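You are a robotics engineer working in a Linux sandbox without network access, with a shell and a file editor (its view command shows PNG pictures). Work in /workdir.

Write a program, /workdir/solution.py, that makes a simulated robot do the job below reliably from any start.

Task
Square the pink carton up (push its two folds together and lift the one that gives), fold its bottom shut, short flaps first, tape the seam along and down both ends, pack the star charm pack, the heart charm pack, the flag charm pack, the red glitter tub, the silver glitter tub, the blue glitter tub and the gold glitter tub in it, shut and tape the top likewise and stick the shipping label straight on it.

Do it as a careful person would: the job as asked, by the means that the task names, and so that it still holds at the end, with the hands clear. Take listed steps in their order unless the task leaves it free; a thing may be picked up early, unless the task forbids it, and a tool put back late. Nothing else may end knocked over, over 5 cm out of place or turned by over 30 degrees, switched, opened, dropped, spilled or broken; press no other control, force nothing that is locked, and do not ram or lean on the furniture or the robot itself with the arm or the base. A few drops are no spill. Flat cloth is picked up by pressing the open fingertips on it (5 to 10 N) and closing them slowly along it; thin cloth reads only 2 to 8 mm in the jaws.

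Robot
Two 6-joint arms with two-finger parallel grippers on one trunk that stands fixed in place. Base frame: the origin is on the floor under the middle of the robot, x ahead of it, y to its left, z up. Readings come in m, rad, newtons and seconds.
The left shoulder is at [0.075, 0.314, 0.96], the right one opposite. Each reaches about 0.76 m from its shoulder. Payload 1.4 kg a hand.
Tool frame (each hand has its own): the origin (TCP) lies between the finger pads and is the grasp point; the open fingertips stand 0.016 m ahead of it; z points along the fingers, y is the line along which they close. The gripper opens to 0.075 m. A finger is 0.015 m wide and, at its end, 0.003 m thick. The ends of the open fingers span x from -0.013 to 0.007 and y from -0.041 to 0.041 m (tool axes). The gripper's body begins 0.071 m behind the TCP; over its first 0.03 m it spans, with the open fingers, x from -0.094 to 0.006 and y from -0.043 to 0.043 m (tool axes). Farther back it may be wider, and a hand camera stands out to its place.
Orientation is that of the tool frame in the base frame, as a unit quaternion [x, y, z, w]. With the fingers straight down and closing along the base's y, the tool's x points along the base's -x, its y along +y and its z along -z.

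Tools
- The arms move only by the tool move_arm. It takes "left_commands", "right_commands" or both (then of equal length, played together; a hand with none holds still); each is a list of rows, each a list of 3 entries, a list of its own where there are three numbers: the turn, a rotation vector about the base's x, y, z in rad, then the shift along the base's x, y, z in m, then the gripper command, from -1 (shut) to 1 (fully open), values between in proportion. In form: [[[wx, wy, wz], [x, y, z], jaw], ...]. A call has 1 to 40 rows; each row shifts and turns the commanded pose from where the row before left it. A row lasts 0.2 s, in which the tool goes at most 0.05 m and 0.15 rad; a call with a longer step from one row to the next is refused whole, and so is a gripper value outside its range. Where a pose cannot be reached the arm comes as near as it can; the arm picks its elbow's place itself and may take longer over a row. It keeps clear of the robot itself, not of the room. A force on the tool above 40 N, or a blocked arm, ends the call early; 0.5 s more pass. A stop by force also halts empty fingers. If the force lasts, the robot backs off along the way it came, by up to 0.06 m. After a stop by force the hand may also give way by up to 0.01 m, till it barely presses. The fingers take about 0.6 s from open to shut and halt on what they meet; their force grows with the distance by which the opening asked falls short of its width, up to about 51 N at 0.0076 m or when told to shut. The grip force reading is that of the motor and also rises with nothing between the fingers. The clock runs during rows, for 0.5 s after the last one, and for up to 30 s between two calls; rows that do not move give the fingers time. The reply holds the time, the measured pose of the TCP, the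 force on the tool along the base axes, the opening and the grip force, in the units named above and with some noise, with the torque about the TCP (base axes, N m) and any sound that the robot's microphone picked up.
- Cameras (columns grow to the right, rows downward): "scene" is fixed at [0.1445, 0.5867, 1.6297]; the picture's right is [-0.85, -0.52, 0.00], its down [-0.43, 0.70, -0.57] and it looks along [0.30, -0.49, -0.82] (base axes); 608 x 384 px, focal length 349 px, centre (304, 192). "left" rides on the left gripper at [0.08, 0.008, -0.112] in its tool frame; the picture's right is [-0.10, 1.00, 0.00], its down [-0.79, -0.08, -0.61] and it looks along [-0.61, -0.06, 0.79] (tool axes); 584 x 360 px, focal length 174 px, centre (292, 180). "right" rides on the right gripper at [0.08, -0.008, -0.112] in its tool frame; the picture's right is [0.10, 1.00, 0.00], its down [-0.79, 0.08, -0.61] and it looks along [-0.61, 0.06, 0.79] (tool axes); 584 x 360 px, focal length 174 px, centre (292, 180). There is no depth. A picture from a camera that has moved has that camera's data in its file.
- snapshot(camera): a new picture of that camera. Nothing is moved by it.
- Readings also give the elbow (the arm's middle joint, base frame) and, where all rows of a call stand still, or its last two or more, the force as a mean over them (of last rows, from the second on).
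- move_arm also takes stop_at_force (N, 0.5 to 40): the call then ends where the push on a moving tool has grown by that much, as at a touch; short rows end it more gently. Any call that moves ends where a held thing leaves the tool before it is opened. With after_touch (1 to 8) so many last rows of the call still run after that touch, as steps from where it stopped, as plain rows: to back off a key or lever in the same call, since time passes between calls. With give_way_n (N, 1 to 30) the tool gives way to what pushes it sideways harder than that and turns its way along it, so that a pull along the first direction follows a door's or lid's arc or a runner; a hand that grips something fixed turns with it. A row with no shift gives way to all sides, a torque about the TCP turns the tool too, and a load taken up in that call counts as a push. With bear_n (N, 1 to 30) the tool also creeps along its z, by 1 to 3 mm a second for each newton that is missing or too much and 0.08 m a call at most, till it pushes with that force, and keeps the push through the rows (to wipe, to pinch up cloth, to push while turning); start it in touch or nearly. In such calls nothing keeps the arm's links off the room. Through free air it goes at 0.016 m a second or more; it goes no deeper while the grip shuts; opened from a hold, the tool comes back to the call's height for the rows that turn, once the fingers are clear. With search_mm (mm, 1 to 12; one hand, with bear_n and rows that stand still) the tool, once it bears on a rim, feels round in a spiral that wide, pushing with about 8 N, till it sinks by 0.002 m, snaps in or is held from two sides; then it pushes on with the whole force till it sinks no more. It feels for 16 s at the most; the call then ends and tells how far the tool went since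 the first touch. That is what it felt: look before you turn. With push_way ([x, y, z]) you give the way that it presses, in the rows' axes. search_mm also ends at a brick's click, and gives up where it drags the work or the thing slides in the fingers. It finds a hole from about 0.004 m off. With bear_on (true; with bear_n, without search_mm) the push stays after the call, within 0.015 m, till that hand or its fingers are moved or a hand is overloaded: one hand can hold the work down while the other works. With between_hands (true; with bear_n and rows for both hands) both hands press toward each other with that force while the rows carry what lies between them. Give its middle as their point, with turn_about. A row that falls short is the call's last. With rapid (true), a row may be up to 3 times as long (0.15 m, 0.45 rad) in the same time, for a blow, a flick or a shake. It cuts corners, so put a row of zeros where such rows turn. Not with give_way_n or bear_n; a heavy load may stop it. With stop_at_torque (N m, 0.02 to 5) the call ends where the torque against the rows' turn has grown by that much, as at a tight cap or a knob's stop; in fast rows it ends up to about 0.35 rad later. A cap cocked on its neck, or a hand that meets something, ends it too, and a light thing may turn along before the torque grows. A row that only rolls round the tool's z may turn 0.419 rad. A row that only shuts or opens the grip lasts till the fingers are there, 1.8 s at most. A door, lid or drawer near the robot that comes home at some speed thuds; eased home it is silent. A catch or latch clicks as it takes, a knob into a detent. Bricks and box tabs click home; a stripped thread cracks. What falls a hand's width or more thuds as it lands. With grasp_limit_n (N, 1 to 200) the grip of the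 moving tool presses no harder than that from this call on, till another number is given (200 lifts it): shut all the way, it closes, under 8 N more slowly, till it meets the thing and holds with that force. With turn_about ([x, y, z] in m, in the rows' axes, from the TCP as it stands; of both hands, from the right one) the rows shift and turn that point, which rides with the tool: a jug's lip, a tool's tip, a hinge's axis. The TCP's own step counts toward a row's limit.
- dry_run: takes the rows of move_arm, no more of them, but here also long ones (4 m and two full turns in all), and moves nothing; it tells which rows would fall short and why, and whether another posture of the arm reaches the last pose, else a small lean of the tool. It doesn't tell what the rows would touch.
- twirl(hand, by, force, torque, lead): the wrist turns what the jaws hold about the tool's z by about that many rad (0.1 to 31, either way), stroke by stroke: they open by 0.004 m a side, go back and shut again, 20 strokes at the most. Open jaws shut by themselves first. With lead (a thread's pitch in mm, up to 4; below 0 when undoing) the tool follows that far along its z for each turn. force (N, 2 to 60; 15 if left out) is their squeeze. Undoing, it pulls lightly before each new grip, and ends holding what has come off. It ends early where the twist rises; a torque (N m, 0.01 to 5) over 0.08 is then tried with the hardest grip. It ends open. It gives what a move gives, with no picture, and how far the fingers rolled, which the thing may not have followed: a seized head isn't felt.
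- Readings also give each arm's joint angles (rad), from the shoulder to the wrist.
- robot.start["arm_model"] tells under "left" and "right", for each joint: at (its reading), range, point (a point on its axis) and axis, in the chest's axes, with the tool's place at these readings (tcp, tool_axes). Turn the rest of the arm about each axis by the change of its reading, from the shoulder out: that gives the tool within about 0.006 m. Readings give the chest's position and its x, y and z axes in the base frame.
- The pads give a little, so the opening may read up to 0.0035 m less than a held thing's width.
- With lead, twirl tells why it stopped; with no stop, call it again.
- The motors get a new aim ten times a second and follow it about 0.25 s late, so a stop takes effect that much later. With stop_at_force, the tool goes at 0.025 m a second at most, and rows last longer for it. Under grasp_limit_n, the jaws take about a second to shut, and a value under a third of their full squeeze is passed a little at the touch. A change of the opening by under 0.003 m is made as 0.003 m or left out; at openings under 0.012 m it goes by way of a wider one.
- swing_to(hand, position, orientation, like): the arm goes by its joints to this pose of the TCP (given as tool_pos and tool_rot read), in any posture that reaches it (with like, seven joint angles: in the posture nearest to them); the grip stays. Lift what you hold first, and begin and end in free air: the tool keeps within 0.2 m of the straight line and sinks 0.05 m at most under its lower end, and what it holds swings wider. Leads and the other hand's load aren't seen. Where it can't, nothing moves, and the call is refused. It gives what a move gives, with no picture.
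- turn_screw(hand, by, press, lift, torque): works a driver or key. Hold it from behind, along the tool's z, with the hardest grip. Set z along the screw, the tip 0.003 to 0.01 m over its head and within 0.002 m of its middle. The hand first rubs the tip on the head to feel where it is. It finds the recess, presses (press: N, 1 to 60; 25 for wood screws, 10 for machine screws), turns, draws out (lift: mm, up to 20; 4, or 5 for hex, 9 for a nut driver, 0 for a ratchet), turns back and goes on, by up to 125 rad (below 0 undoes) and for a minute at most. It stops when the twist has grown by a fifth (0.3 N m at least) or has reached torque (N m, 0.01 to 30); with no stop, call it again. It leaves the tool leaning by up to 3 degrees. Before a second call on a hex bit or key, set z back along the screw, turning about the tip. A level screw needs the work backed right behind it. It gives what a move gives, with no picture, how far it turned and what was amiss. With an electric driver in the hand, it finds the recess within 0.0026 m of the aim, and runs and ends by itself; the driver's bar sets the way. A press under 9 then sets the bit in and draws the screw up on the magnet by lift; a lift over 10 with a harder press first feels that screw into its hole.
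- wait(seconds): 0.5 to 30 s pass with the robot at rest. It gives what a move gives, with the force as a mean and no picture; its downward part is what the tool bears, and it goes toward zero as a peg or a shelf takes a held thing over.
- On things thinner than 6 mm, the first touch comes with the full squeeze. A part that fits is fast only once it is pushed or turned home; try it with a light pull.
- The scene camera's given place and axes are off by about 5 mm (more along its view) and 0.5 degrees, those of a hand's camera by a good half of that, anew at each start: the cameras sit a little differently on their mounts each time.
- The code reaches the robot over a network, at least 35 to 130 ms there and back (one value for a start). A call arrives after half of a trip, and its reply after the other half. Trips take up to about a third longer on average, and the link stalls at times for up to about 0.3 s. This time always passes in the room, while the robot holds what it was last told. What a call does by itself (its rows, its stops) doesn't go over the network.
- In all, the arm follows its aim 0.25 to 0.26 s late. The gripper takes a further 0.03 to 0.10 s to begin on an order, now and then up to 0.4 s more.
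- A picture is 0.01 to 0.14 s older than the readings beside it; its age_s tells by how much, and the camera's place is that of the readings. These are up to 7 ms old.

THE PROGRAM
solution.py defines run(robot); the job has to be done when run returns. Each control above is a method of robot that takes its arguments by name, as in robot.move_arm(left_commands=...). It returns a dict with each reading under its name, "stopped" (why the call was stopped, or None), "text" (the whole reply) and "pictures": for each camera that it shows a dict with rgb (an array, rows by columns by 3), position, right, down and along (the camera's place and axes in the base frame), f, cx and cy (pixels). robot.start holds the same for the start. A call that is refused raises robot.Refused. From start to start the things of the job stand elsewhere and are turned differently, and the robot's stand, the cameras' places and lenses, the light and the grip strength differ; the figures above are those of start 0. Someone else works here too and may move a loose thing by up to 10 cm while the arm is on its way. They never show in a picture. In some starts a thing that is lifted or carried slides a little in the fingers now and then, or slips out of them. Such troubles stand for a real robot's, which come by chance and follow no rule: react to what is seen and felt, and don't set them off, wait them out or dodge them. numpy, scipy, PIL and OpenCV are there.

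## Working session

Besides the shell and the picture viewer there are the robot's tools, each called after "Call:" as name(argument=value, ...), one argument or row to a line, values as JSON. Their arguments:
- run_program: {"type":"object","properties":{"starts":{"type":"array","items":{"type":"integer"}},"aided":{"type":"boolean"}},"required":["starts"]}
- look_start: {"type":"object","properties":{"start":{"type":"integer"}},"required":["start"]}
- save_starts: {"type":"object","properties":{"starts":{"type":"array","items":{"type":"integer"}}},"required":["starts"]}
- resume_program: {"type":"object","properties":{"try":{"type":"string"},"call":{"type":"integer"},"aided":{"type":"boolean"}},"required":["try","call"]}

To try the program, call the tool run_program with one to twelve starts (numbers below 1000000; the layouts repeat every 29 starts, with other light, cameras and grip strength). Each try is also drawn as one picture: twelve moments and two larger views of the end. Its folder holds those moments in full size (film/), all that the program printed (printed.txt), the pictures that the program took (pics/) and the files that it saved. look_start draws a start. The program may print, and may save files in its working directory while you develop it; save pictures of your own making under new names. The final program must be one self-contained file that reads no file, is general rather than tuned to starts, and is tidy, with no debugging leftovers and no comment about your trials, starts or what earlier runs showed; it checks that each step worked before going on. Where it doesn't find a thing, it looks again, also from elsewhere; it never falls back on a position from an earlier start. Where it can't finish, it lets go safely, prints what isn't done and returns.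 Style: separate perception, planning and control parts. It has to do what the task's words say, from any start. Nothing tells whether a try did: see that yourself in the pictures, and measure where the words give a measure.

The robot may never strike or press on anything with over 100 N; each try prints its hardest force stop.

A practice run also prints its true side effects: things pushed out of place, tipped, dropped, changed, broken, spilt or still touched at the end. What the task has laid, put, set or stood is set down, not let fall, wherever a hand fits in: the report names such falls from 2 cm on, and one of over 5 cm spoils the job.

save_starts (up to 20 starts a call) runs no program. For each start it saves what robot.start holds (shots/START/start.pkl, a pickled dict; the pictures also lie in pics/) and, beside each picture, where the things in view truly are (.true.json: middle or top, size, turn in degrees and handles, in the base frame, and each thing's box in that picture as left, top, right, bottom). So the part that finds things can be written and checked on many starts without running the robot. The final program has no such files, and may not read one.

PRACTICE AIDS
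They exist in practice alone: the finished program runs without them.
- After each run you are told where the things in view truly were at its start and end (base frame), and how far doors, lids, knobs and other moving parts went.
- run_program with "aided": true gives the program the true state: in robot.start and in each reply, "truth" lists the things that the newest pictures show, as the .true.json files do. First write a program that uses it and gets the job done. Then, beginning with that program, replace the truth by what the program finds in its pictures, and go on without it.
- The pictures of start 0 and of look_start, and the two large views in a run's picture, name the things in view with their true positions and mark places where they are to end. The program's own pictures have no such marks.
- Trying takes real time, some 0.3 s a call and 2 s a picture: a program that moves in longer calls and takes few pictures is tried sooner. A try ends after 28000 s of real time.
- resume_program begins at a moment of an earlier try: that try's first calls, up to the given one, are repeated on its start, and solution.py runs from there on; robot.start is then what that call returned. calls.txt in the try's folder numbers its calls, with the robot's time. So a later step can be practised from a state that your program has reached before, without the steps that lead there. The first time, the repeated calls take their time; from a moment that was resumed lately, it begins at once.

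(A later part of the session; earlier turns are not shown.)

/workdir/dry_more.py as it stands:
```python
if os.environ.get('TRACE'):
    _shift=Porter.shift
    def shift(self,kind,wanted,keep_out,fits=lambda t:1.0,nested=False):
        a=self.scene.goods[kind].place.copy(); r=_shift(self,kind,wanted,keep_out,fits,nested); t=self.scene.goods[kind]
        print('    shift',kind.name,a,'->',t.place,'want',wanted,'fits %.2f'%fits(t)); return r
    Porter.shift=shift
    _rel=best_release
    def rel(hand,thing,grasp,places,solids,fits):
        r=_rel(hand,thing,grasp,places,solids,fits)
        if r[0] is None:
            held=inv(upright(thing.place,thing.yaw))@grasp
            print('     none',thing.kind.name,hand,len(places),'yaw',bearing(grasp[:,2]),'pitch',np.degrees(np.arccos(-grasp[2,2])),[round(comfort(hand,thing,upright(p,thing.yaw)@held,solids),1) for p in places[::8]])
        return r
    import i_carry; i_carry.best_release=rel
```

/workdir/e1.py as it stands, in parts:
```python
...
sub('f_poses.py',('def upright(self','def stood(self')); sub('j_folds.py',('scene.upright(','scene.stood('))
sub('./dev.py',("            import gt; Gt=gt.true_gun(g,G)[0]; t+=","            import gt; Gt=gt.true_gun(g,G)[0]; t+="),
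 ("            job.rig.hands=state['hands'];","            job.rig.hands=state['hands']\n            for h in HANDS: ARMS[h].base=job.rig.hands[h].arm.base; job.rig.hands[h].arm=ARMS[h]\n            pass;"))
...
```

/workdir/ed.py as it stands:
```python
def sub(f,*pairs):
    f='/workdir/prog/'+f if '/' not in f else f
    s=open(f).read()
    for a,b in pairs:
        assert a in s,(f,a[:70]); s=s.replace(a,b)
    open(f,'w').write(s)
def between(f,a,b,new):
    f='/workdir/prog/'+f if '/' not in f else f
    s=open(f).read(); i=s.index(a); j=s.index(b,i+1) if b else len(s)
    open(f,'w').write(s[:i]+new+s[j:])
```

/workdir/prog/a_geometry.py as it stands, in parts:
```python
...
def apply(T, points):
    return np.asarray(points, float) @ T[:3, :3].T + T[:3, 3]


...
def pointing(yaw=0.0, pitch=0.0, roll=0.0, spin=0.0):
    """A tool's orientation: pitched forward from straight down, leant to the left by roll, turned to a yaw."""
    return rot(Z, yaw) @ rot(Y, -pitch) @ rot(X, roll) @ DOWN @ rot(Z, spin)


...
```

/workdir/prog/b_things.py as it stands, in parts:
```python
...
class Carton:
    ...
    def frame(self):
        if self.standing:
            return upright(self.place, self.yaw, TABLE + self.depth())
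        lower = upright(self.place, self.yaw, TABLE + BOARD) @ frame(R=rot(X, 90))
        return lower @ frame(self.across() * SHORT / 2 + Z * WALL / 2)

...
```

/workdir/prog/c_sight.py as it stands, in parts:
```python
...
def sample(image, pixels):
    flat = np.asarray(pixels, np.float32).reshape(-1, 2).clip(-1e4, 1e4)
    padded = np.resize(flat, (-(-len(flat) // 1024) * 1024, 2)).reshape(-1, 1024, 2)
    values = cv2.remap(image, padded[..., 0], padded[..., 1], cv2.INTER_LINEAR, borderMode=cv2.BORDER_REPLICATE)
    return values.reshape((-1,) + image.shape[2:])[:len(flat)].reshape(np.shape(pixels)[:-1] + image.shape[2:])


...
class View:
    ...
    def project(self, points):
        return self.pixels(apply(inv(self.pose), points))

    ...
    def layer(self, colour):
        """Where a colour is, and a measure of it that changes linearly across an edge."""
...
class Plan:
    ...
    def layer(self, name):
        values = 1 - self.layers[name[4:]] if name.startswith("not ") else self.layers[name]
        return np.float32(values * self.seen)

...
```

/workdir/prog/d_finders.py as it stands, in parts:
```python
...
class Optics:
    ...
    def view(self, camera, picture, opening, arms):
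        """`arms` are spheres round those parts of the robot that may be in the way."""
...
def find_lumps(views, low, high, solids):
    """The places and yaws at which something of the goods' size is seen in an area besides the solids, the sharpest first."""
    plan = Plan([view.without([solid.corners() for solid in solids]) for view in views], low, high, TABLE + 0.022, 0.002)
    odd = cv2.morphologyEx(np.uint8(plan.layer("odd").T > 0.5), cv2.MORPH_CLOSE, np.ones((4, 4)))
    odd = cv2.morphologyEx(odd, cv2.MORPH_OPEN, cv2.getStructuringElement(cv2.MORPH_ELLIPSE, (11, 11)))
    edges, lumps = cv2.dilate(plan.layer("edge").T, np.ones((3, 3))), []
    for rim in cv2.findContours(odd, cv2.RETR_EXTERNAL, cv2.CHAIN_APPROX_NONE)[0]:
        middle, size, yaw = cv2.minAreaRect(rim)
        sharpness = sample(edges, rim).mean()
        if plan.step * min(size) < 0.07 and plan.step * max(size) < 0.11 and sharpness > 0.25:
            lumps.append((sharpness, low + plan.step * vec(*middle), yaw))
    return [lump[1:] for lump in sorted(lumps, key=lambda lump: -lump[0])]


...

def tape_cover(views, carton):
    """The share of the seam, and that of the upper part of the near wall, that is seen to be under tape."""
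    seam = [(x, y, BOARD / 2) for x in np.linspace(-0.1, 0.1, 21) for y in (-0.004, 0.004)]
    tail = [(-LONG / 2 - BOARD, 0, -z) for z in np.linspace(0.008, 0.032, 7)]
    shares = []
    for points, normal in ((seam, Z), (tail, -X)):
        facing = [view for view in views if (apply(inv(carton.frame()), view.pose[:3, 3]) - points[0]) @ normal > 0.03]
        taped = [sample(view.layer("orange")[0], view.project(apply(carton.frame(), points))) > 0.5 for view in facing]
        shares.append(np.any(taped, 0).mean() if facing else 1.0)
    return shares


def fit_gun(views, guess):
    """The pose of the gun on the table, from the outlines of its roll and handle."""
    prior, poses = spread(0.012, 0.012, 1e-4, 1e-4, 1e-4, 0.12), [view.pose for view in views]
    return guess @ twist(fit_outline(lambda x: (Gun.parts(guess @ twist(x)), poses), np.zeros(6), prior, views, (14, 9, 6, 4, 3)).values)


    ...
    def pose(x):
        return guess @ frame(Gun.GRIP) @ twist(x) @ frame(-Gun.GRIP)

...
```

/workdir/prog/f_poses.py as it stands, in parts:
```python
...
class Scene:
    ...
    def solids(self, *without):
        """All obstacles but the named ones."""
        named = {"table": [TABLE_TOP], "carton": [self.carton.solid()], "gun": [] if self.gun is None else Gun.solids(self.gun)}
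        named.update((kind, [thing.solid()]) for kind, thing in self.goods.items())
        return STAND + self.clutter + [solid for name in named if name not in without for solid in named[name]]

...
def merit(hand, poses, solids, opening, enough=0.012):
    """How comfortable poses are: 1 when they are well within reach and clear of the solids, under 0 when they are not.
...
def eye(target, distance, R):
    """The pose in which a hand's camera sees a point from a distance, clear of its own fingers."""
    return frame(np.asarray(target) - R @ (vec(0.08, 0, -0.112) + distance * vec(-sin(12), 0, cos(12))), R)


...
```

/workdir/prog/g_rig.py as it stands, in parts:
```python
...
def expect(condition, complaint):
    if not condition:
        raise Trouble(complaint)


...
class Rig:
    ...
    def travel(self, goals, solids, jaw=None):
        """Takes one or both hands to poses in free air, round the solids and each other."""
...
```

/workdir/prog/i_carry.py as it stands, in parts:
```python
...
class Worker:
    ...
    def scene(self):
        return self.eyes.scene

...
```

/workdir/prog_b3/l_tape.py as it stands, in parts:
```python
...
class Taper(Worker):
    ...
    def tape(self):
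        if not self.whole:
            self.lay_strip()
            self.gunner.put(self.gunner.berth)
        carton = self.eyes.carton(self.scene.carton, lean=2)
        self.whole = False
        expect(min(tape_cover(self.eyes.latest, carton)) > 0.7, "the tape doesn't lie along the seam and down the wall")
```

```bash
cd /workdir; sed -i 's/and sharpness > 0.25:/and sharpness > 0.6:/' prog/d_finders.py; cat dev.py; sed -n 1,260p prog/f_poses.py
```

```text
"""development harness: logging, checkpoints, resume"""
import sys,os,glob,pickle,time,traceback,json
sys.path.insert(0,'/workdir/prog')
from z_job import *
import z_job,h_eyes,d_finders
np.set_printoptions(precision=3,suppress=True,linewidth=220)
I=lambda v,k=1:'('+','.join(str(int(round(x*k))) for x in v)+')'
def startno(): return int(os.getcwd().split('start')[-1].split('_')[0])
class Proxy:
    def __init__(s,robot): s.r=robot; s.start=robot.start; s.Refused=robot.Refused; s.n=0; s.truth={}; s.fresh={}; s.note(robot.start); s.after=None
    def note(s,reply):
        for t in reply.get('truth') or []: s.truth[t['name']]=t; s.fresh[t['name']]=t
    def __getattr__(s,name):
        def call(**k):
            s.n+=1; reply=getattr(s.r,name)(**k)
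            if name=='snapshot': s.note(reply)
            else:
                s.fresh={}
                ex={k:v for k,v in reply.items() if v and ('reach' in k or not k.startswith(('left','right','chest','time','text','truth','pictures','stops so far')))}
                if ex: print('      !',str(ex)[:170])
            return reply
        return call
def told(T):
    o=[]
    for k,t in T.items():
        if k=='pink carton': o.append(f"C{I(t['centre'],1e3)} y{t['yaw']:.0f} t{t['tilt']}")
        elif k=='shipping label' and not(t['tilt']==0 and t['centre'][2]==0.815): o.append(f"L{I(t['centre'],1e3)} y{t['yaw']:.0f} t{t['tilt']}")
        elif 'carton' in k and abs(t.get('now',0))>2.5: o.append(''.join(w[0] for w in k.split()[2:])+f"={t['now']:.0f}")
    return ' '.join(sorted(o))
def carton_error(c,T):
    f=T.get('pink carton')
    if not f: return ''
    ws=[w.mean(0) for w in c.parts()[:2]]; e=min((w-f['centre'] for w in ws),key=np.linalg.norm)
    return f"err{I(e,1e3)} {wrap(c.yaw-f['yaw'],180):.1f}"
def show(c): return f"{I(c.place,1e3)} y{c.yaw:.0f} l{c.lean:.0f} f{I(c.flaps)}"
class Dev:
    def __init__(s,robot,verbose=(),peek=(),limit=1e9):
        s.limit=limit
        s.robot=Proxy(robot); s.verbose,s.peek=verbose,peek; s.step=''; s.done=[]; s.k=0; s.saved=[]
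        state=None
        if robot.start['time']>0.5:
            for f in sorted(glob.glob(f'/workdir/runs/*_start{startno()}*/ck_*.pkl')):
                t=float(f.split('_')[-1][:-4])
                if abs(t-robot.start['time'])<0.4:
                    c=pickle.load(open(f,'rb'))
                    if all(gap(c['read'][h],read_pose(robot.start,h))[0]<0.002 for h in HANDS): state=c
            if not state: raise SystemExit('no checkpoint')
            s.robot.start=dict(robot.start,pictures=state['pictures']); s.robot.n=state['n']; s.done=state['done']; s.robot.truth=state['truth']
        s.pictures={h:{k:v for k,v in p.items() if k!='rgb'} for h,p in s.robot.start['pictures'].items()}
        s.job=job=Job(s.robot)
        if state:
            job.rig.hands=state['hands']
            for h in HANDS: ARMS[h].base=job.rig.hands[h].arm.base; job.rig.hands[h].arm=ARMS[h]
            pass; job.eyes.optics=state['optics']; job.eyes.scene=state['scene']
            for name,d in state['own'].items(): (job if name=='job' else getattr(job,name)).__dict__.update(d)
        s.hook()
    def log(s,tag):
        rig=s.job.rig; t=f"[{rig.now['time']:.0f}] {tag}"
        for h in s.moved:
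            t+=f" {h[0]}{I(rig.pose(h)[:3,3],1e3)} e{I(rig.lag(h),1e3)} F{I(rig.now[h+'_contact_force'])} w{rig.opening(h)*1e3:.0f}"
        g=s.robot.fresh.get('blue tape gun'); H=s.job.gunner.held
        if g and H is not None:
            G=rig.pose('right')@inv(H); t+=f" G{I(G[:3,3]-g['centre'],1e3)} R{I(apply(inv(s.job.eyes.scene.carton.frame())@G,Gun.ROLLER),1e3)}"
            import gt; Gt=gt.true_gun(g,G)[0]; t+=f" dG{I(gt.delta(G,Gt)[1])} Rt{I(apply(inv(s.job.eyes.scene.carton.frame())@Gt,Gun.ROLLER),1e3)}"
        print(t,'|',told(s.robot.fresh),flush=True)
    def hook(s):
        rig,eyes=s.job.rig,s.job.eyes; move,view=rig.move,eyes.view
        def init(e,why):
            Exception.__init__(e,why); print(f'\n## TROUBLE call {s.robot.n} t={rig.now["time"]:.0f} {s.step}:',why[:120],[f'{f.name}:{f.lineno}' for f in traceback.extract_stack() if '/prog/' in f.filename][1:6],flush=True)
        Trouble.__init__=init
        def match(names): return any(n in s.step for n in names)
        def moved(legs,**k):
            fr=sys._getframe(1); name=fr.f_code.co_name
            if name=='track': fr=fr.f_back
            while fr.f_code.co_name in ('<lambda>','go_on','press','glide','roll'): fr=fr.f_back
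            tag=f'{fr.f_code.co_name}:{fr.f_lineno}'; s.moved=list(legs)
            try: move(legs,**k)
            finally:
                if name!='travel' and match(s.peek):
                    for c in ('scene','left','right')[:3 if 'label on' in s.step else 1]: s.robot.snapshot(camera=c)
                if name!='travel' and match(s.verbose): s.log(tag)
        rig.move=moved
        def viewed(camera,*a):
            v=view(camera,*a); s.k+=1
            if s.step!='find the things' or os.path.exists('/workdir/KEEP_SURVEY'):
                w=copy.copy(v); w.rgb=np.uint8(v.rgb.clip(0,255)); w.clear=np.uint8(v.clear); w.truth=dict(s.robot.fresh); w.step=s.step; w.index=s.k; v.index=s.k
                pickle.dump(w,open(f'v{s.k:03d}.pkl','wb'))
            return v
        eyes.view=viewed
        ids=lambda V:[getattr(v,'index',0) for v in V]
        def fc(views,guess,*a):
            c,fit=d_finders.fit_carton(views,guess,*a); pickle.dump((guess,a,c),open(f'fit{ids(views)[0]:03d}.pkl','wb'))
            print(f"   carton {ids(views)} {show(c)} a{fit.agreement:.2f} n{fit.count} {carton_error(c,s.robot.fresh)} | {told(s.robot.fresh)}"); return c,fit
        def ft(views,kind,*a,**k):
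            th,sc=d_finders.find_thing(views,kind,*a,**k); t=s.robot.fresh.get(kind.name)
            print(f"   {kind.name} {ids(views)[:3]} {I(th.place,1e3)} s{sc:.2f}",t and f"err{I(th.place-t['centre'][:2],1e3)} {wrap(th.yaw-t['yaw'],90) if kind.symmetry else 0:.0f} z{t['centre'][2]} t{t.get('tilt')}"); return th,sc
        def fg(view,guess):
            G=d_finders.gun_near(view,guess); t=s.robot.fresh.get('blue tape gun')
            print(f"   gun {ids([view])}",G is not None and f"{I(G[:3,3],1e3)} y{bearing(G[:,0]):.0f} d{I((inv(guess)@G)[:3,3],1e3)}",t and G is not None and f"err{I(G[:3,3]-t['centre'],1e3)} {wrap(bearing(G[:,0])-t['yaw']):.1f}"); return G
        def fh(view,guess):
            import gt
            G=d_finders.gun_in_hand(view,guess); t=s.robot.fresh.get('blue tape gun')
            print(f"   in hand {ids([view])}",G is not None and f"d{I((inv(guess)@G)[:3,3],1e3)}{I(np.degrees(rotvec((inv(guess)@G)[:3,:3])))}",t and G is not None and f"roller err{I(G[:3,:3].T@(apply(G,Gun.ROLLER)-apply(gt.true_gun(t,G)[0],Gun.ROLLER)),1e3)}"); return G
        def fa(views,c,side,e):
            a=d_finders.flap_angle(views,c,side,e); print(f'     {side}={a:.0f}',end=''); return a
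        for m in list(sys.modules.values()):
            if getattr(m,'__file__',None) and '/prog/' in m.__file__ and os.path.basename(m.__file__)>='h':
                m.fit_carton,m.find_thing,m.gun_near,m.gun_in_hand,m.flap_angle=fc,ft,fg,fh,fa
    def checkpoint(s):
        job=s.job; job.rig.now=s.robot.wait(seconds=0.5); t=job.rig.now['time']
        plain=lambda o:{k:v for k,v in o.__dict__.items() if not isinstance(v,(Rig,Eyes,Worker)) and not callable(v) and k!='troubles'}
        own={k:plain(v) for k,v in job.__dict__.items() if isinstance(v,Worker)}; own['job']=plain(job)
        pickle.dump(dict(n=s.robot.n,done=s.done,hands=job.rig.hands,optics=job.eyes.optics,scene=job.eyes.scene,own=own,pictures=s.pictures,truth=s.robot.truth,
                         read={h:read_pose(job.rig.now,h) for h in HANDS}),open(f'ck_{len(s.done):02d}_{t:.2f}.pkl','wb'))
        print(f'\n== {len(s.done)} {s.step}: t={t:.1f} call {s.robot.n}',flush=True)
    def run(s,last=None,steps=None):
        try:
            for words,step in steps or s.job.steps():
                if words in s.done: continue
                s.step=words
                if s.job.rig.now['time']>s.limit: print('## OUT OF TIME'); break
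                s.job.persist(step) if hasattr(s.job,'persist') else step()
                s.done.append(words); s.checkpoint()
                if last and last in words: break
        except Trouble as e: print('TROUBLE',s.step,':',e,'@',[f'{f.name}:{f.lineno}' for f in traceback.extract_tb(e.__traceback__)][1:5]); s.robot.snapshot(camera='scene'); print(told(s.robot.fresh))
        except Exception: traceback.print_exc(file=sys.stdout)
        if not last and not steps:
            s.step='withdraw'
            try: s.job.withdraw(len(s.done)<len(s.job.steps()))
            except Exception: traceback.print_exc(file=sys.stdout)
        print(' '*2600+'.')
from e_routes import *

# ---------------------------------------------------------------------------------------------------------------------
# Planning: where the hands look from, and where things are put
# ---------------------------------------------------------------------------------------------------------------------

REST = {hand: frame((0.3, 0.42 * SIDE[hand], 0.98), pointing(0, 20)) for hand in HANDS}
# Joint values that show the flat carton under widely different turns of each wrist joint.
CALIBRATION = {"left": [(0.72, -0.03, 2.58, -0.67, 1.26, -1.58), (0.38, -0.25, 2.28, 0.17, 0.86, -0.66),
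                        (0.14, 0.72, 1.28, 1.02, 0.6, 0.34), (1.02, 0.94, 1.03, 0.26, 1.57, 1.59),
                        (0.5, 0.13, 2.58, -0.6, 1.26, 1.69), (1.03, 0.69, 0.9, 1.17, 2.18, 0.06),
                        (1.14, 1.27, 0.67, 0.06, 2.15, -0.92)],
               "right": [(-0.32, 0.02, 2.58, -0.75, 1.69, -1.56), (-0.66, 0.07, 2.07, 0.48, 1.0, -0.82),
                         (-0.91, 0.63, 1.66, 0.93, 0.44, -0.46), (-0.12, 0.66, 1.41, 1.22, 1.03, 0.39),
                         (1.06, 0.61, 1.61, 0.93, 2.56, -0.74), (0.86, 0.36, 1.88, 0.77, 2.56, 1.1),
                         (0.6, 0.0, 2.57, -0.64, 1.84, 1.56)]}
OVER_GOODS = [frame((x, 0.12, z), pointing(0, pitch)) for x, z, pitch in ((0.32, 0.92, 0), (0.46, 0.92, 12), (0.56, 0.93, 26))]
OVER_GUN = [frame((x, -0.56, 0.95), pointing(-20, pitch)) for x, pitch in ((0.36, 8), (0.5, 24))]
UNSURVEYED = FURNITURE + [Solid(frame(), (0.2, -1, 0), (1, 1, 0.83)), Solid(frame(), (0.6, -0.6, 0), (1, 0.1, 1.05))]
HOVER = 0.07 * Z
BRUSHING = -0.6
ACROSS, PACKING, SLANT = -85.0, -78.0, -40.0


@dataclass
class Scene:
    """What is known of the table. `goods` holds what stands on it; `gun` is None while it is in the hand.

    `becoming` holds the other shapes that the carton may have while it is being worked on.
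    """

    carton: Carton
    goods: dict
    gun: np.ndarray
    label: Thing
    front: float
    clutter: list
    side: float = 0.28
    packed: tuple = ()
    becoming: tuple = ()

    def solids(self, *without):
        """All obstacles but the named ones."""
        named = {"table": [TABLE_TOP], "carton": [self.carton.solid()], "gun": [] if self.gun is None else Gun.solids(self.gun)}
        named.update((kind, [thing.solid()]) for kind, thing in self.goods.items())
        return STAND + self.clutter + [solid for name in named if name not in without for solid in named[name]]

    def bench(self):
        """The place, within reach of both hands, at which the carton is worked on."""
        return vec(np.clip(self.front + 0.17, 0.445, 0.5), -0.165)

    def stood(self, carton):
        """The carton as it is to be stood. Without a floor it creeps away and turns a little while its flaps are folded."""
        place, yaw = (self.bench(), PACKING) if carton.floored else (np.minimum(self.bench(), 0.485), ACROSS + 4.5)
        return Carton(place, yaw, carton.lean, floored=carton.floored).folded(right=-20)

    def handover(self):
        """The place beside the carton at which the left hand sets goods down for the right one."""
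        return vec(max(0.38, self.front + 0.06), 0.085)

    def working_room(self):
        """What the carton sweeps as it is turned round and over."""
        return [Solid(upright(self.bench(), 0), (-x, -y, 0), (x, y, 0.2)) for x, y in ((0.15, 0.13), (0.09, 0.165))]

    def missing(self):
        return [kind for kind in GOODS if kind not in self.goods and kind not in self.packed]


def room(hand, *poses):
    return min(ARMS[hand].solve(T)[1] for T in poses)


def spheres_at(hand, T, opening, load=()):
    return balls(hand, ARMS[hand].solve(T)[0], opening, load)


def swept(hand, poses, opening):
    """Boxes round those parts of a hand that come down among the things on the table."""
    low = [ball for T in poses for ball in spheres_at(hand, T, opening) if ball[2] - ball[3] < TABLE + 0.075]
    return [Solid(frame(ball[:3]), -ball[3] - vec(0, 0, 0.012), (ball[3], ball[3], 0.1)) for ball in low]


def fingertips(T, opening):
    """Small obstacles that keep the fingertips from where they are in a pose."""
    return [Solid(T @ frame(TIP + side * opening / 2 * Y), [-0.002] * 3, [0.002] * 3) for side in (1, -1)]


def merit(hand, poses, solids, opening, enough=0.012):
    """How comfortable poses are: 1 when they are well within reach and clear of the solids, under 0 when they are not.

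    Down to BRUSHING, only the generous wrapping of the hand is in the way, not the hand itself.
    """
    reach = room(hand, *poses) / 0.25 - 0.2
    if reach < 0:
        return reach - 10
    free = min(clearance(spheres_at(hand, T, opening), solids) for T in poses) / enough + 0.4
    return min(reach, 1) * np.interp(free, [0, 1, 2.5], [0, 0.93, 1]) if free > 0 else free


def eye(target, distance, R):
    """The pose in which a hand's camera sees a point from a distance, clear of its own fingers."""
    return frame(np.asarray(target) - R @ (vec(0.08, 0, -0.112) + distance * vec(-sin(12), 0, cos(12))), R)


def vantage(hand, carton, solids):
    """A pose from which a hand sees the whole carton from its own side."""
    target = np.vstack(carton.parts()).mean(0)
    options = [eye(target, distance, pointing(-SIDE[hand] * yaw, pitch))
               for distance in (0.38, 0.42, 0.34) for pitch in (35, 45, 25) for yaw in (60, 50, 70, 40)]
    return max(options, key=lambda T: merit(hand, [T], solids, 0.075, 0.02))


def overhead(place, solids):
    """The hand, and its pose, that sees a place on the table best from nearly straight above."""
    options = [(hand, eye(vec(*place, TABLE), 0.25, pointing(-SIDE[hand] * yaw, pitch)))
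               for pitch in (12, 22, 32, 42) for hand in HANDS for yaw in (15, 45)]
    return max(options, key=lambda option: min(merit(option[0], option[1:], solids, 0.075), 0.6))


def over_carton(hand, carton, solids):
    """A pose from which a hand sees the floor of the open carton."""
    options = [eye(vec(*carton.place, TABLE), distance, pointing(-SIDE[hand] * yaw, pitch))
               for distance in (0.38, 0.35) for pitch in (5, 12, 20) for yaw in (12, 40, 70)]
    return max(options, key=lambda T: merit(hand, [T], solids, 0.075))


def first_in_reach(hand, *poses):
    """The first of the poses that a hand reaches with some room, else the one that it comes nearest to."""
    return max(poses, key=lambda T: min(room(hand, T), 0.08))


def retreat(hand, T, top):
    """Poses that take a hand back from where it works, and up to a height if it reaches that."""
    back = first_in_reach(hand, *(shifted(backed(T, 0.025), vec(-nearer, 0, 0.015)) for nearer in (0, 0.015, 0.03)))
    rise = np.clip(top - back[2, 3], 0.03, 0.2)
    options = [shifted(backed(back, farther), share * rise * Z) for share in (1, 0.6, 0.3) for farther in (0, 0.04)]
    return [pose for pose in (back, next((pose for pose in options if room(hand, pose) > 0.05), back)) if room(hand, pose) > 0] or [T]


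def opening_for(thing):
    return min(max(thing.widths()) + 0.024, 0.075)


def hover(T):
    """Above a grasp, and for a slanting one somewhat nearer."""
    return shifted(T, HOVER - 0.02 * T[:3, 2] * [1, 1, 0])


def comfort(hand, thing, T, solids):
    return merit(hand, [T, hover(T)], solids, opening_for(thing))


def best_grasp(hand, thing, solids):
    """The most comfortable way to take a thing from above by two opposite sides, and its merit.

    Far things are taken with the hand slanting, nearer than by their middle, and if need be a little askew.
    """
    yaws = sorted(thing.yaws(), key=lambda yaw: abs(yaw + 25 * SIDE[hand]))
    best = -np.inf, None
    for pitch, askew, worth in ((12, 0, 1), (0, 0, 1), (24, 0, 1), (-15, 0, 1), (36, 0, 0.95), (44, 0, 0.9), (50, 0, 0.8),
                                (50, 12, 0.5), (50, -12, 0.5)):
        short = (thing.kind.half - 0.016) * (pitch > 45)
        for yaw in yaws:
            if best[0] < worth:
                T = upright(thing.place, yaw + askew) @ frame((-short, 0, 0.0225), pointing(0, pitch))
                value = comfort(hand, thing, T, solids)
                best = max(best, (min(value, value * worth), T), key=lambda option: option[0])
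    return best[::-1]


def best_release(hand, thing, grasp, places, solids, fits):
    """Where among the places a thing held in a grasp is best set down: the thing as it then stands, and the pose."""
    held, best = inv(upright(thing.place, thing.yaw)) @ grasp, (0.0, None, None)
    for rank, place in enumerate(places):
        worth = 1 - 0.5 * rank / len(places)
        for turn in (0, 15, -15, 30, -30, 45, -45, 60, -60):
            there, T = replace(thing, place=place, yaw=thing.yaw + turn), upright(place, thing.yaw + turn) @ held
            if best[0] < worth and (value := worth * comfort(hand, there, T, solids)) > best[0]:
                best = max(best, (value * fits(there), there, T), key=lambda option: option[0])
    return best[1:]


def stowing_grasp(thing, solids):
    """The best grasp in which the right hand leans over a thing nearly as it has to inside the carton, and its merit."""
    best = -np.inf, None
    for slack, worth in ((0, 1), (6, 0.8), (-6, 0.8), (11, 0.5), (-11, 0.5)):
        for yaw in thing.yaws():
            if best[0] < worth:
                T = upright(thing.place, yaw) @ frame(Stowage.grip(thing.kind) * Z, pointing(0, slack - Stowage.SLOTS[thing.kind][3]))
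                value = comfort("right", thing, T, solids)
                best = max(best, (min(value, value * worth), T), key=lambda option: option[0])
    return best[::-1]


def access(thing, scene):
    """The merit with which a thing can be taken once the carton stands open for packing."""
    solids = STAND + scene.clutter + [Carton(scene.bench(), PACKING, floored=True).folded(near=-27, far=-27).solid()]
    value = best_grasp("left", thing, solids)[1]
    return value if value > 0.3 else max(value, stowing_grasp(thing, solids)[1])


def footprint(thing):
    return np.array([[*thing.place, TABLE + 0.02, thing.kind.half * (1.3 if thing.kind.symmetry else 1)]])


def free_places(thing, scene, wanted, keep_out):
    """Places on the table with room round them, from the nearest to the one wanted on."""
    places = grid((scene.front + 0.06, -0.1), (scene.front + 0.37, scene.side - 0.045), TABLE + 0.02, 0.015).reshape(-1, 3)
    size = footprint(thing)[0, 3]
    free = np.min([solid.distance(places) for solid in scene.solids("table", thing.kind)], 0) - size
    allowed = np.min([solid.distance(places) for solid in keep_out], 0) > size + 0.008
    cost = np.linalg.norm(places[:, :2] - wanted, axis=1) + 10 * (0.03 - free).clip(0)
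    return [places[k, :2] for k in np.argsort(cost) if allowed[k] and free[k] > 0.01][:80]


def gun_grip(way):
    """The tool in the gun's frame: for carrying with a given pitch, or for taping with the camera over the roll."""
    return frame(Gun.GRIP, pointing(180, -28) if way == "taping" else pointing(0, way))


def gun_merit(G, way, scene):
    T = G @ gun_grip(way)
    return merit("right", [T, hover(T)], scene.solids("table", "gun"), 0.06)


def gun_berth(scene, way, taping, keep_out):
    """A place to which the gun can be carried in a grip, out of the way, and if asked for, be taken up for taping."""
    solids, best = scene.solids("table", "gun") + keep_out, (0.1, None)
    dispenser = Solid(upright((scene.front + 0.27, scene.gun[1, 3] - 0.15), 0), (0, -1, 0), (1, 0, 0.1))
    for x, y, yaw in itertools.product(np.arange(0.03, 0.2, 0.02), np.arange(-0.8, -0.42, 0.02), range(-10, 60, 5)):
        G = upright((scene.front + x, y), yaw, Gun.HEIGHT) @ frame(-Gun.GRIP * [1, 1, 0])
        if room("right", G @ gun_grip("taping" if taping else way)) > 0.2:
            value = min(clearance(Gun.spheres(G), solids + [dispenser]) / 0.03, 1 - 0.3 * gap(G, scene.gun)[0])
            if value > best[0]:
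                value *= min(gun_merit(G, grip, scene) for grip in (way, "taping")[:1 + taping])
                best = (value, G) if value > best[0] else best
    return best[1]


# ---------------------------------------------------------------------------------------------------------------------
# Planning: the hands on the carton
# ---------------------------------------------------------------------------------------------------------------------


def fingertip(p, R, at=(0.0, 0.0)):
    """The pose that brings a point of the fingertips' end to p."""
    return frame(p, R) @ frame(-TIP - vec(*at, 0))


def touching(p, normal, R):
    """The pose in which the shut fingertips touch a surface at p."""
    return fingertip(p - min((TIP_CORNERS - TIP) @ R.T @ normal) * normal, R)


class Folds:
    """Poses at the two folds of the lying carton, by y and z across it; the right fingers cradle theirs as it rises."""

    LEFT, RIGHT, CRADLE, ARM = LONG / 2 + 0.002, -LONG / 2 - SHORT - 0.002, 0.05, SHORT + 0.002

    def __init__(self, carton):
```

```bash
cd /workdir; python3 - <<'E'
from ed import *
between('d_finders.py','def tape_cover','def fit_gun','''def tape_cover(views, carton):
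    """The shares of the seam and of the upper parts of the near and the far wall that are seen to be under tape."""
    seam = [(x, y, BOARD / 2) for x in np.linspace(-0.1, 0.1, 21) for y in (-0.004, 0.004)]
    near, far = ([(end * (LONG / 2 + BOARD), 0, -z) for z in np.linspace(0.008, 0.032, 7)] for end in (-1, 1))
    shares = []
    for points, normal in ((seam, Z), (near, -X), (far, X)):
        facing = [view for view in views if (apply(inv(carton.frame()), view.pose[:3, 3]) - points[0]) @ normal > 0.05]
        taped = [sample(view.layer("orange")[0], view.project(apply(carton.frame(), points))) > 0.5 for view in facing]
        shares.append(np.any(taped, 0).mean() if facing else 1.0)
    return shares


''')
sub('f_poses.py',('def overhead(place, solids):','''def past_far_end(carton, solids):
    """A pose from which the right hand sees the far wall of the shut carton."""
    target = apply(carton.frame(), (LONG / 2, 0, -0.03))
    options = [eye(target, distance, pointing(carton.yaw + turn, pitch))
               for turn in (135, 125, 145) for distance in (0.27, 0.23) for pitch in (35, 25, 45)]
    return max(options, key=lambda T: min(merit("right", [T], solids, 0.075, 0.02), 0.6))


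def overhead(place, solids):'''))
sub('l_tape.py',('''        carton = self.eyes.carton(self.scene.carton, lean=2)
        self.whole = False
        expect(min(tape_cover(self.eyes.latest, carton)) > 0.7, "the tape doesn't lie along the seam and down the wall")''',
'''        self.rig.travel({"right": past_far_end(self.scene.carton, self.scene.solids())}, self.scene.solids())
        far = self.eyes.view("right")
        carton = self.eyes.carton(self.scene.carton, lean=2)
        self.whole = False
        expect(min(tape_cover([far, *self.eyes.latest], carton)) > 0.7, "the tape doesn't lie along the seam and down both walls")'''))
sub('./dev.py',("        for m in list(sys.modules.values()):","""        def tc(views,c):
            r=d_finders.tape_cover(views,c); print('   tape cover',ids(views),np.round(r,2)); return r[:2]
        sys.modules['l_tape'].tape_cover=tc
        for m in list(sys.modules.values()):"""))
E
cat dry.py; cat prog/g_rig.py
```

```text
"""kinematic dry run with oracle eyes: python3 dry.py [-f FIRST_STEP] [-l LAST] START.."""
import sys,os,pickle,time,traceback
sys.path.insert(0,'/workdir/prog')
from z_job import *
import z_job,h_eyes
np.set_printoptions(precision=3,suppress=True,linewidth=220)
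W=pickle.load(open('/workdir/worlds.pkl','rb'))
MODS=[m for m in list(sys.modules.values()) if '/prog/' in (getattr(m,'__file__',None) or '')]
def soft(ok,why):
    if not ok and ('reach' in why or 'room' in why or 'in the way' in why): raise Trouble(why)
for m in MODS:
    m.expect=soft; m.search_carton=lambda v,g,*a:g; m.flap_angle=lambda v,c,s,e:c.angle(s); m.gun_near=lambda v,g:g; m.tape_cover=lambda v,c:(1,1); m.fit_carton=lambda v,g,*a:(g,Fit(0,0,1,99))
FAULT=float(os.environ.get('FAULT',0))
class Fake:
    class Refused(Exception): pass
    def __init__(s,n):
        s.start=pickle.load(open(f'/workdir/shots/{n%29}/start.pkl','rb')); s.now={k:v for k,v in s.start.items() if k!='pictures'}
        s.T={h:read_pose(s.now,h) for h in HANDS}; s.worst={}; s.job=None; s.moving=[]
    def note(s,key,v,more=''):
        if v<s.worst.get(key,(9,))[0]:
            f=[f for f in traceback.extract_stack() if ('/prog/' in f.filename or f.name=='survey') and f.name not in('move','play','track','travel','go','anchor')][-1]; s.worst[key]=(v,f'{f.name}:{f.lineno}{more and chr(47)+more}')
    def put(s):
        B={}
        for h in HANDS:
            q,r=Arm(h).solve(s.T[h]); s.note('room '+h[0],r)
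            s.now[h+'_tool_pos']=s.T[h][:3,3].tolist(); s.now[h+'_tool_rot']=Rotation.from_matrix(s.T[h][:3,:3]).as_quat().tolist()
            H=s.job.rig.hands[h]; B[h]=spheres_at(h,H.bias.true(s.T[h],-H.effort(H.aim,NO_PUSH)/Arm.STIFFNESS),s.now[h+'_width'],H.load)
            sc=s.job.eyes.scene
            if sc:
                s.note('clutter',clearance(B[h],sc.clutter+STAND),f'{h[0]}{np.argmin([clearance(b[None],sc.clutter+STAND) for b in B[h]])}' if clearance(B[h],sc.clutter+STAND)<0.01 else '')
                others=sc.solids('table','carton')[len(STAND)+len(sc.clutter):]
                if others: s.note('things',clearance(B[h][[0,1,2,3,4,5,6,7,-1]],others))
            if sc and any(f.name=='travel' for f in traceback.extract_stack()) and h in s.moving:
                P=[]
                for part in sc.carton.parts()[:8]:
                    F=frame(part[0],np.column_stack([unit(part[k]-part[0]) for k in (4,2,1)])); p=apply(inv(F),part); P.append(Solid(F,p.min(0),p.max(0)))
                s.note('carton',clearance(B[h],P),f'{h[0]}{np.argmin([clearance(b[None],P) for b in B[h]])}' if clearance(B[h],P)<0.01 else '')
        big=lambda b:b[b[:,3]>0.015]
        s.note('arms',clearance(big(B['left']),STAND[:0]+[Solid(frame(),(9,9,9),(10,10,10))],big(B['right'])))
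    def move_arm(s,**k):
        n=max(map(len,k.values())); s.moving=[key[:-9] for key in k]
        for i in range(n):
            for key,rows in k.items():
                h=key[:-9]; w,d,j=rows[i]; assert len(rows)==n and np.linalg.norm(d)<=0.05 and np.linalg.norm(w)<=0.15,(w,d)
                s.T[h]=frame(s.T[h][:3,3]+d,matrix(w)@s.T[h][:3,:3]); s.now[h+'_width']=(j+1)*0.0375 if not(len(s.job.rig.hands[h].load) and FAULT) else max(0.023,(j+1)*0.0375+0.004)
            s.put()
        s.now['time']+=0.2*n+0.6; s.now['stopped']=None; s.now['heard']='rip'
        if FAULT and s.job.eyes.scene and np.random.rand()<FAULT:
            s.now['stopped']='force'; print('   fault at',[f.name for f in traceback.extract_stack() if '/prog/' in f.filename][1:5])
        return dict(s.now)
    def swing_to(s,hand,position,orientation): s.T[hand]=frame(position,Rotation.from_quat(orientation).as_matrix()); s.put(); return dict(s.now)
    def wait(s,seconds): s.now['time']+=seconds; return dict(s.now)
def world(n):
    w=W[n]
    if isinstance(w,Scene): return copy.deepcopy(w)
    c,G,goods,front,side,S,label=w; return Scene(c,{g.kind:g for g in goods},G,label,front,S+feeder(label),side)
def oracle(job,n):
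    e=job.eyes
    def survey():
        job.rig.travel(REST,UNSURVEYED,OPEN); o4=np.radians(float(os.environ.get('OFF4',0))); job.rig.set_biases({h:e.optics.bias(h,np.r_[Optics.OFFSETS+[0,0,0,o4,0,0],np.zeros(9)]) for h in HANDS}); e.scene=world(n); return e.scene
    z_job.Seam.feel=lambda *a:0; z_job.Seam.miss=lambda *a:0*Z
    e.survey=survey; e.follow_goods=lambda:False; e.view=lambda *c:None; job.gunner.gauge=lambda:None; e.thing=lambda h,t:t; e.goods=lambda k:None; e.label_on=lambda c:None; e.label_on_feeder=lambda:False; h_eyes.find_thing=lambda v,k,*a,**kw:(e.scene.label,1)
    if hasattr(sys.modules['__main__'],'more'): more(job)
exec(open('/workdir/dry_more.py').read()) if os.path.exists('/workdir/dry_more.py') else None
if __name__=='__main__':
  a=sys.argv[1:]; first=last=None; every='-v' in a; a=[x for x in a if x!='-v']
  CK=None
  if '-c' in a: k=a.index('-c'); CK=a[k+1]; del a[k:k+2]
  if '-l' in a: k=a.index('-l'); last=a[k+1]; del a[k:k+2]
  if '-f' in a: k=a.index('-f'); first=a[k+1]; del a[k:k+2]
  for n in (map(int,a) if a else W):
    for h in HANDS: ARMS[h].base=Arm(h).base
    r=Fake(n); job=r.job=Job(r); oracle(job,n); t0=time.time(); out=[]; on=not first
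    done=[]
    if CK:
        c=pickle.load(open(CK,'rb')); job.rig.hands=c['hands']; job.eyes.scene=c['scene']; done=c['done']
        for h in HANDS: job.rig.hands[h].arm=ARMS[h]
        job.rig.set_biases({h:job.rig.hands[h].bias for h in HANDS})
        for name,d in c['own'].items(): (job if name=='job' else getattr(job,name)).__dict__.update(d)
        for h in HANDS: r.T[h]=job.rig.hands[h].sent
        for h in HANDS: r.now[h+'_tool_pos']=r.T[h][:3,3].tolist(); r.now[h+'_tool_rot']=Rotation.from_matrix(r.T[h][:3,:3]).as_quat().tolist()
    for words,step in job.steps():
        if words in done: continue
        r.worst={}; on=on or first in words
        try: job.persist(step) if FAULT else step()
        except Trouble as e: out.append(f'   TROUBLE {words}: {e} {[f"{f.name}:{f.lineno}" for f in traceback.extract_tb(e.__traceback__)][1:4]}'); break
        lim={'room l':0.1,'room r':0.1,'clutter':0.004,'things':0.0,'arms':0.012,'carton':0.008}
        bad=[f'{k} {v:.3f}@{w}' for k,(v,w) in r.worst.items() if v<lim[k] or every]
        if bad and on: out.append(f'   {words}: '+', '.join(bad))
        if last and last in words: break
    print(n,''.join(k.name[0] for k in job.eyes.scene.packed),f"t={r.now['time']:.0f} cpu={time.time()-t0:.0f}",*out,sep='\n' if out else ' ')
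from f_poses import *
from scipy.spatial.transform import Rotation

# ---------------------------------------------------------------------------------------------------------------------
# Control: the two soft arms, moved by true poses and by the forces they are to exert
# ---------------------------------------------------------------------------------------------------------------------

NO_PUSH = np.zeros(3)
OPEN, SHUT = 1.0, -1.0


class Trouble(Exception):
    """A step did not work."""


def expect(condition, complaint):
    if not condition:
        raise Trouble(complaint)


def read_pose(reply, hand):
    return frame(reply[hand + "_tool_pos"], Rotation.from_quat(reply[hand + "_tool_rot"]).as_matrix())


def jaw_for(opening):
    return float(np.clip(opening / 0.0375 - 1, -1, 1))


class Hand:
    """What one hand is told to do: its true pose (aim), its jaw and its push; `sent` is the pose the robot holds."""

    def __init__(self, arm, bias, read, opening):
        self.arm, self.bias, self.trim = arm, bias, np.zeros(6)
        self.aim, self.sent, self.jaw, self.push = bias.true(read), read, jaw_for(opening), NO_PUSH
        self.lapsed, self.adrift = None, True
        self.carry()

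    def carry(self, load=(), weight=0.0, balance=TIP, point=TIP):
        """Declares the spheres round a load, its weight, its centre of mass and the point that pushes."""
        self.load, self.weight, self.balance, self.point = load, weight, balance, point

    def effort(self, T, push):
        """The joint torques that bear the load and exert the push."""
        if not self.weight and not push.any():
            return np.zeros(6)
        q = self.arm.solve(T)[0]
        return self.arm.torques(q, self.point, push) + self.arm.torques(q, self.balance, self.weight * Z)

    def command(self, T, push):
        """The pose to send so that the soft, offset joints come to T under that effort."""
        return self.bias.read(T, self.trim + self.effort(T, push) * (1 / Arm.STIFFNESS + Arm.FLEX))

    def steps(self, rows):
        """The rows of move_arm that lead through the given absolute rows."""
        steps, self.lapsed = [], None
        for sent, self.jaw, self.aim, self.push in rows:
            distance, angle = gap(self.sent, sent)
            sent = blend(self.sent, sent, 1 / max(1, distance / 0.0499, angle / 0.1499))
            steps.append([rotvec(sent[:3, :3] @ self.sent[:3, :3].T).tolist(),
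                          (sent[:3, 3] - self.sent[:3, 3]).tolist(), float(self.jaw)])
            self.sent = sent
        return steps

    def states(self, legs):
        """The (pose, jaw, push) after each leg; a leg is a pose, a jaw value, a push or a tuple of these."""
        states = [(self.aim, self.jaw, self.push)]
        for leg in legs if isinstance(legs, list) else [legs]:
            parts = {np.ndim(part): part for part in (leg if isinstance(leg, tuple) else [leg])}
            pose, jaw, push = states[-1]
            states.append((parts.get(2, pose), parts.get(0, jaw), parts.get(1, NO_PUSH if 2 in parts else push)))
        return states


class Rig:
    """Moves the arms and takes pictures."""

    def __init__(self, robot, biases):
        self.robot, self.now, self.heard = robot, robot.start, ""
        self.hands = {name: Hand(ARMS[name], biases[name], read_pose(self.now, name), self.opening(name)) for name in HANDS}

    def pose(self, name):
        hand = self.hands[name]
        return hand.bias.true(read_pose(self.now, name), -Arm.FLEX * hand.effort(hand.aim, hand.push))

    def aim(self, name):
        return self.hands[name].aim

    def lag(self, name):
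        return self.pose(name)[:3, 3] - self.aim(name)[:3, 3]

    def opening(self, name):
        return self.now[name + "_width"]

    def grips(self, name):
        """Tells whether something keeps the fingers wider than they are told to be."""
        return jaw_for(self.opening(name) - 0.001) > self.hands[name].jaw

    def support(self, name):
        """The force with which a hand is pushed up."""
        return self.now[name + "_contact_force"][2]

    def spheres(self, name, loaded=True):
        return spheres_at(name, self.aim(name), self.opening(name), self.hands[name].load if loaded else ())

    def set_biases(self, biases):
        for name, hand in self.hands.items():
            hand.aim, hand.bias = biases[name].true(hand.bias.read(hand.aim)), biases[name]
            hand.arm.base = hand.bias.arm.base + hand.bias.shift

    def rows(self, plans, speed, turn):
        """Rows (sent pose, jaw, aim, push) for plans with equally many legs, which the hands run in step."""
        rows = {name: [] for name in plans}
        sent = {name: self.hands[name].sent for name in plans}
        for index in range(1, len(next(iter(plans.values())))):
            count, extra = 1, {}
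            for name, states in plans.items():
                hand, (A, _, a), (B, _, b) = self.hands[name], states[index - 1], states[index]
                extra[name] = inv(hand.command(A, a)) @ sent[name]
                fine = [sent[name]] + [hand.command(blend(A, B, s), a + s * (b - a)) for s in (1 / 3, 2 / 3, 1)]
                distance, angle = 3 * np.max(list(map(gap, fine, fine[1:])), 0)
                count = max(count, distance / 0.046, angle / 0.138, *(vec(*gap(A, B)) / vec(speed, turn) / 0.2))
            count = int(np.ceil(count - 1e-6))
            for name, states in plans.items():
                (A, _, a), (B, jaw, b) = states[index - 1], states[index]
                for s in np.arange(1, count + 1) / count:
                    T, push = blend(A, B, s), a + s * (b - a)
                    sent[name] = self.hands[name].command(T, push) @ blend(extra[name], np.eye(4), s)
                    rows[name].append((sent[name], jaw, T, push))
        return rows

    def move(self, legs, speed=0.23, turn=0.69, hold=0):
        """Runs the legs given for each hand, then `hold` rows at rest; raises Trouble if the robot ends them early."""
        plans = {name: self.hands[name].states(legs[name]) for name in legs}
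        if len({len(states) for states in plans.values()}) == 1:
            rows = self.rows(plans, speed, turn)
        else:
            rows = {name: self.rows({name: states}, speed, turn)[name] for name, states in plans.items()}
        count = max(map(len, rows.values())) + hold
        self.play({name: own + own[-1:] * (count - len(own)) for name, own in rows.items()}, count)

    def play(self, rows, count):
        first = 0
        while first < count:
            for name, hand in self.hands.items():
                if name not in rows and hand.lapsed is not None:
                    rows[name] = [hand.lapsed] * count
            commands = {name + "_commands": self.hands[name].steps(rows[name][first:first + 40]) for name in rows}
            self.now = self.robot.move_arm(**commands)
            self.heard += " " + str(self.now.get("heard", ""))
            why = self.now["stopped"] or next((key for key in self.now if "out of reach" in key), "")
            if not why:
                first += 40
                continue
            harmless = "left the tool" in why and not any(len(hand.load) for hand in self.hands.values())
            for name, hand in self.hands.items():
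                if name not in rows:
                    hand.lapsed = (hand.sent, hand.jaw, hand.aim, hand.push)
                elif not harmless:
                    hand.aim, hand.push, hand.trim = self.pose(name), NO_PUSH, np.zeros(6)
                hand.sent, hand.adrift = read_pose(self.now, name), True
            if not harmless:
                raise Trouble("the arm was stopped: " + why)
            row = re.search(r"row (\d+)", why)
            first = min(first + (int(row[1]) - 1 if row else 39), count - 1)

    def correct(self, *names, gain=0.8):
        """Leans the next commands against what the joints lag behind, up to a bounded effort."""
        for name in names:
            hand = self.hands[name]
            lag = hand.arm.solve(hand.aim)[0] - hand.arm.solve(self.pose(name))[0]
            hand.trim = np.clip(hand.trim + gain * lag, -Arm.EFFORT / Arm.STIFFNESS, Arm.EFFORT / Arm.STIFFNESS)

    def relax(self, *names):
        for name in names or HANDS:
            self.hands[name].trim = np.zeros(6)

    def slacken(self):
        """Gives up every push and aim: the hands are to stay where they are."""
        for name, hand in self.hands.items():
            hand.aim, hand.push, hand.trim, hand.lapsed = self.pose(name), NO_PUSH, np.zeros(6), None

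    def track(self, legs, **pace):
        """Moves and then corrects the lag, so that a path of such moves is held under load."""
        self.move(legs, **pace)
        self.correct(*legs)

    def touch_down(self, names, depth):
        """Lowers hands in small steps, each till it is felt to bear on something; tells whether all do within a depth."""
        free = {name: self.support(name) for name in names}
        for _ in range(round(depth / 0.002)):
            self.move({name: shifted(self.aim(name), -0.002 * Z) for name in free})
            free = {name: force for name, force in free.items() if self.support(name) < force + 6}
            if not free:
                return True
        return False

    def anchor(self, name):
        """In free air, makes the pose that the robot holds known again after a stop."""
        hand = self.hands[name]
        if hand.adrift:
            sent = hand.command(hand.aim, NO_PUSH)
            try:
                self.now = self.robot.swing_to(hand=name, position=sent[:3, 3].tolist(),
                                               orientation=Rotation.from_matrix(sent[:3, :3]).as_quat().tolist())
            except self.robot.Refused:
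                return
            hand.sent, hand.lapsed, hand.adrift = sent, None, bool(self.now["stopped"])

    def travel(self, goals, solids, jaw=None):
        """Takes one or both hands to poses in free air, round the solids and each other."""
        self.relax(*goals)
        legs = {}
        for name, goal in goals.items():
            hand, other = self.hands[name], OTHER[name]
            expect(hand.arm.solve(goal)[1] > 0, f"the {name} hand can't reach where it has to go")
            opening = self.opening(name) if jaw is None else (jaw + 1) * 0.0375
            obstacle = self.spheres(other) if other not in goals else None
            legs[name], _ = route(name, hand.aim, goal, solids, opening, hand.load, obstacle)
            if jaw is not None:
                legs[name][0] = (legs[name][0], jaw)
        self.move(legs, hold=1)
        for name in goals:
            self.anchor(name)

    def snapshot(self, camera):
        return self.robot.snapshot(camera=camera)["pictures"][camera]
```

```bash
cd /workdir; export OMP_NUM_THREADS=1 OPENBLAS_NUM_THREADS=1; (OFF4=-4.6 python3 dry.py 0 1 2 4 6 7 8 10 14 > /tmp/d1.txt 2>&1 &  OFF4=4.6 python3 dry.py 16 18 19 20 22 24 25 27 28 > /tmp/d2.txt 2>&1; wait); cat /tmp/d1.txt /tmp/d2.txt | cut -c1-230
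```

```text
0

t=304 cpu=9
   square the carton up: clutter 0.001@touch_down:191/l1
   fold the bottom's short flaps: arms -0.009@fold_short_flaps:140
   fold the bottom's long flaps: arms 0.009@fold_long_flaps:204
   TROUBLE tape the bottom: the right hand can't reach where it has to go ['tape:135', 'travel:215', 'soft:10']
1

t=214 cpu=8
   square the carton up: room r 0.057@square:54
   fold the bottom's short flaps: arms -0.009@fold_short_flaps:140
   TROUBLE fold the bottom's long flaps: the left hand can't reach where it has to go ['fold_long_flaps:197', 'go:19', 'travel:215']
2

t=311 cpu=11
   make room: clutter 0.002@descend:27/l12
   fold the bottom's short flaps: arms -0.009@fold_short_flaps:140
   fold the bottom's long flaps: arms 0.009@fold_long_flaps:204
   TROUBLE tape the bottom: the right hand can't reach where it has to go ['tape:135', 'travel:215', 'soft:10']
4

t=321 cpu=10
   fold the bottom's short flaps: arms -0.009@fold_short_flaps:140
   fold the bottom's long flaps: arms 0.009@fold_long_flaps:204
   TROUBLE tape the bottom: the right hand can't reach where it has to go ['tape:135', 'travel:215', 'soft:10']
6

t=311 cpu=10
   square the carton up: things -0.011@square:65
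   fold the bottom's short flaps: arms -0.009@fold_short_flaps:140
   fold the bottom's long flaps: arms 0.009@fold_long_flaps:204
   TROUBLE tape the bottom: the right hand can't reach where it has to go ['tape:135', 'travel:215', 'soft:10']
7

t=324 cpu=15
   square the carton up: things -0.010@square:65, room r 0.082@square:54
   fold the bottom's short flaps: arms -0.009@fold_short_flaps:140
   fold the bottom's long flaps: arms 0.009@fold_long_flaps:204
   TROUBLE tape the bottom: the right hand can't reach where it has to go ['tape:135', 'travel:215', 'soft:10']
8

t=214 cpu=10
   fold the bottom's short flaps: arms -0.009@fold_short_flaps:140
   TROUBLE fold the bottom's long flaps: the left hand can't reach where it has to go ['fold_long_flaps:197', 'go:19', 'travel:215']
10

t=212 cpu=7
   fold the bottom's short flaps: arms -0.009@fold_short_flaps:140
   TROUBLE fold the bottom's long flaps: the left hand can't reach where it has to go ['fold_long_flaps:197', 'go:19', 'travel:215']
14

t=268 cpu=10
   fold the bottom's short flaps: arms -0.009@fold_short_flaps:140
   TROUBLE fold the bottom's long flaps: the left hand can't reach where it has to go ['fold_long_flaps:197', 'go:19', 'travel:215']
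16

t=328 cpu=11
   fold the bottom's short flaps: arms -0.009@fold_short_flaps:140
   fold the bottom's long flaps: arms 0.010@fold_long_flaps:204
   TROUBLE tape the bottom: the right hand can't reach where it has to go ['tape:135', 'travel:215', 'soft:10']
18

t=276 cpu=9
   square the carton up: things -0.008@square:65
   fold the bottom's short flaps: arms -0.009@fold_short_flaps:140
   fold the bottom's long flaps: arms 0.009@fold_long_flaps:204
   TROUBLE tape the bottom: the right hand can't reach where it has to go ['tape:135', 'travel:215', 'soft:10']
19

t=344 cpu=13
   fold the bottom's short flaps: arms -0.009@fold_short_flaps:140
   fold the bottom's long flaps: arms 0.010@fold_long_flaps:204
   TROUBLE tape the bottom: the right hand can't reach where it has to go ['tape:135', 'travel:215', 'soft:10']
20

t=313 cpu=9
   fold the bottom's short flaps: arms -0.009@fold_short_flaps:140
   fold the bottom's long flaps: arms 0.010@fold_long_flaps:204
   TROUBLE tape the bottom: the right hand can't reach where it has to go ['tape:135', 'travel:215', 'soft:10']
22

t=327 cpu=12
   fold the bottom's short flaps: arms -0.009@fold_short_flaps:140
   fold the bottom's long flaps: arms 0.010@fold_long_flaps:204
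   TROUBLE tape the bottom: the right hand can't reach where it has to go ['tape:135', 'travel:215', 'soft:10']
24

t=331 cpu=11
   fold the bottom's short flaps: arms -0.009@fold_short_flaps:140
   fold the bottom's long flaps: arms 0.010@fold_long_flaps:204
   TROUBLE tape the bottom: the right hand can't reach where it has to go ['tape:135', 'travel:215', 'soft:10']
25

t=333 cpu=14
   fold the bottom's short flaps: arms -0.009@fold_short_flaps:140
   fold the bottom's long flaps: arms 0.010@fold_long_flaps:204
   TROUBLE tape the bottom: the right hand can't reach where it has to go ['tape:135', 'travel:215', 'soft:10']
27

t=276 cpu=8
   fold the bottom's short flaps: arms -0.009@fold_short_flaps:140
   fold the bottom's long flaps: arms 0.010@fold_long_flaps:204
   TROUBLE tape the bottom: the right hand can't reach where it has to go ['tape:135', 'travel:215', 'soft:10']
28

t=320 cpu=13
   fold the bottom's short flaps: arms -0.009@fold_short_flaps:140
   fold the bottom's long flaps: arms 0.009@fold_long_flaps:204
   TROUBLE tape the bottom: the right hand can't reach where it has to go ['tape:135', 'travel:215', 'soft:10']
```

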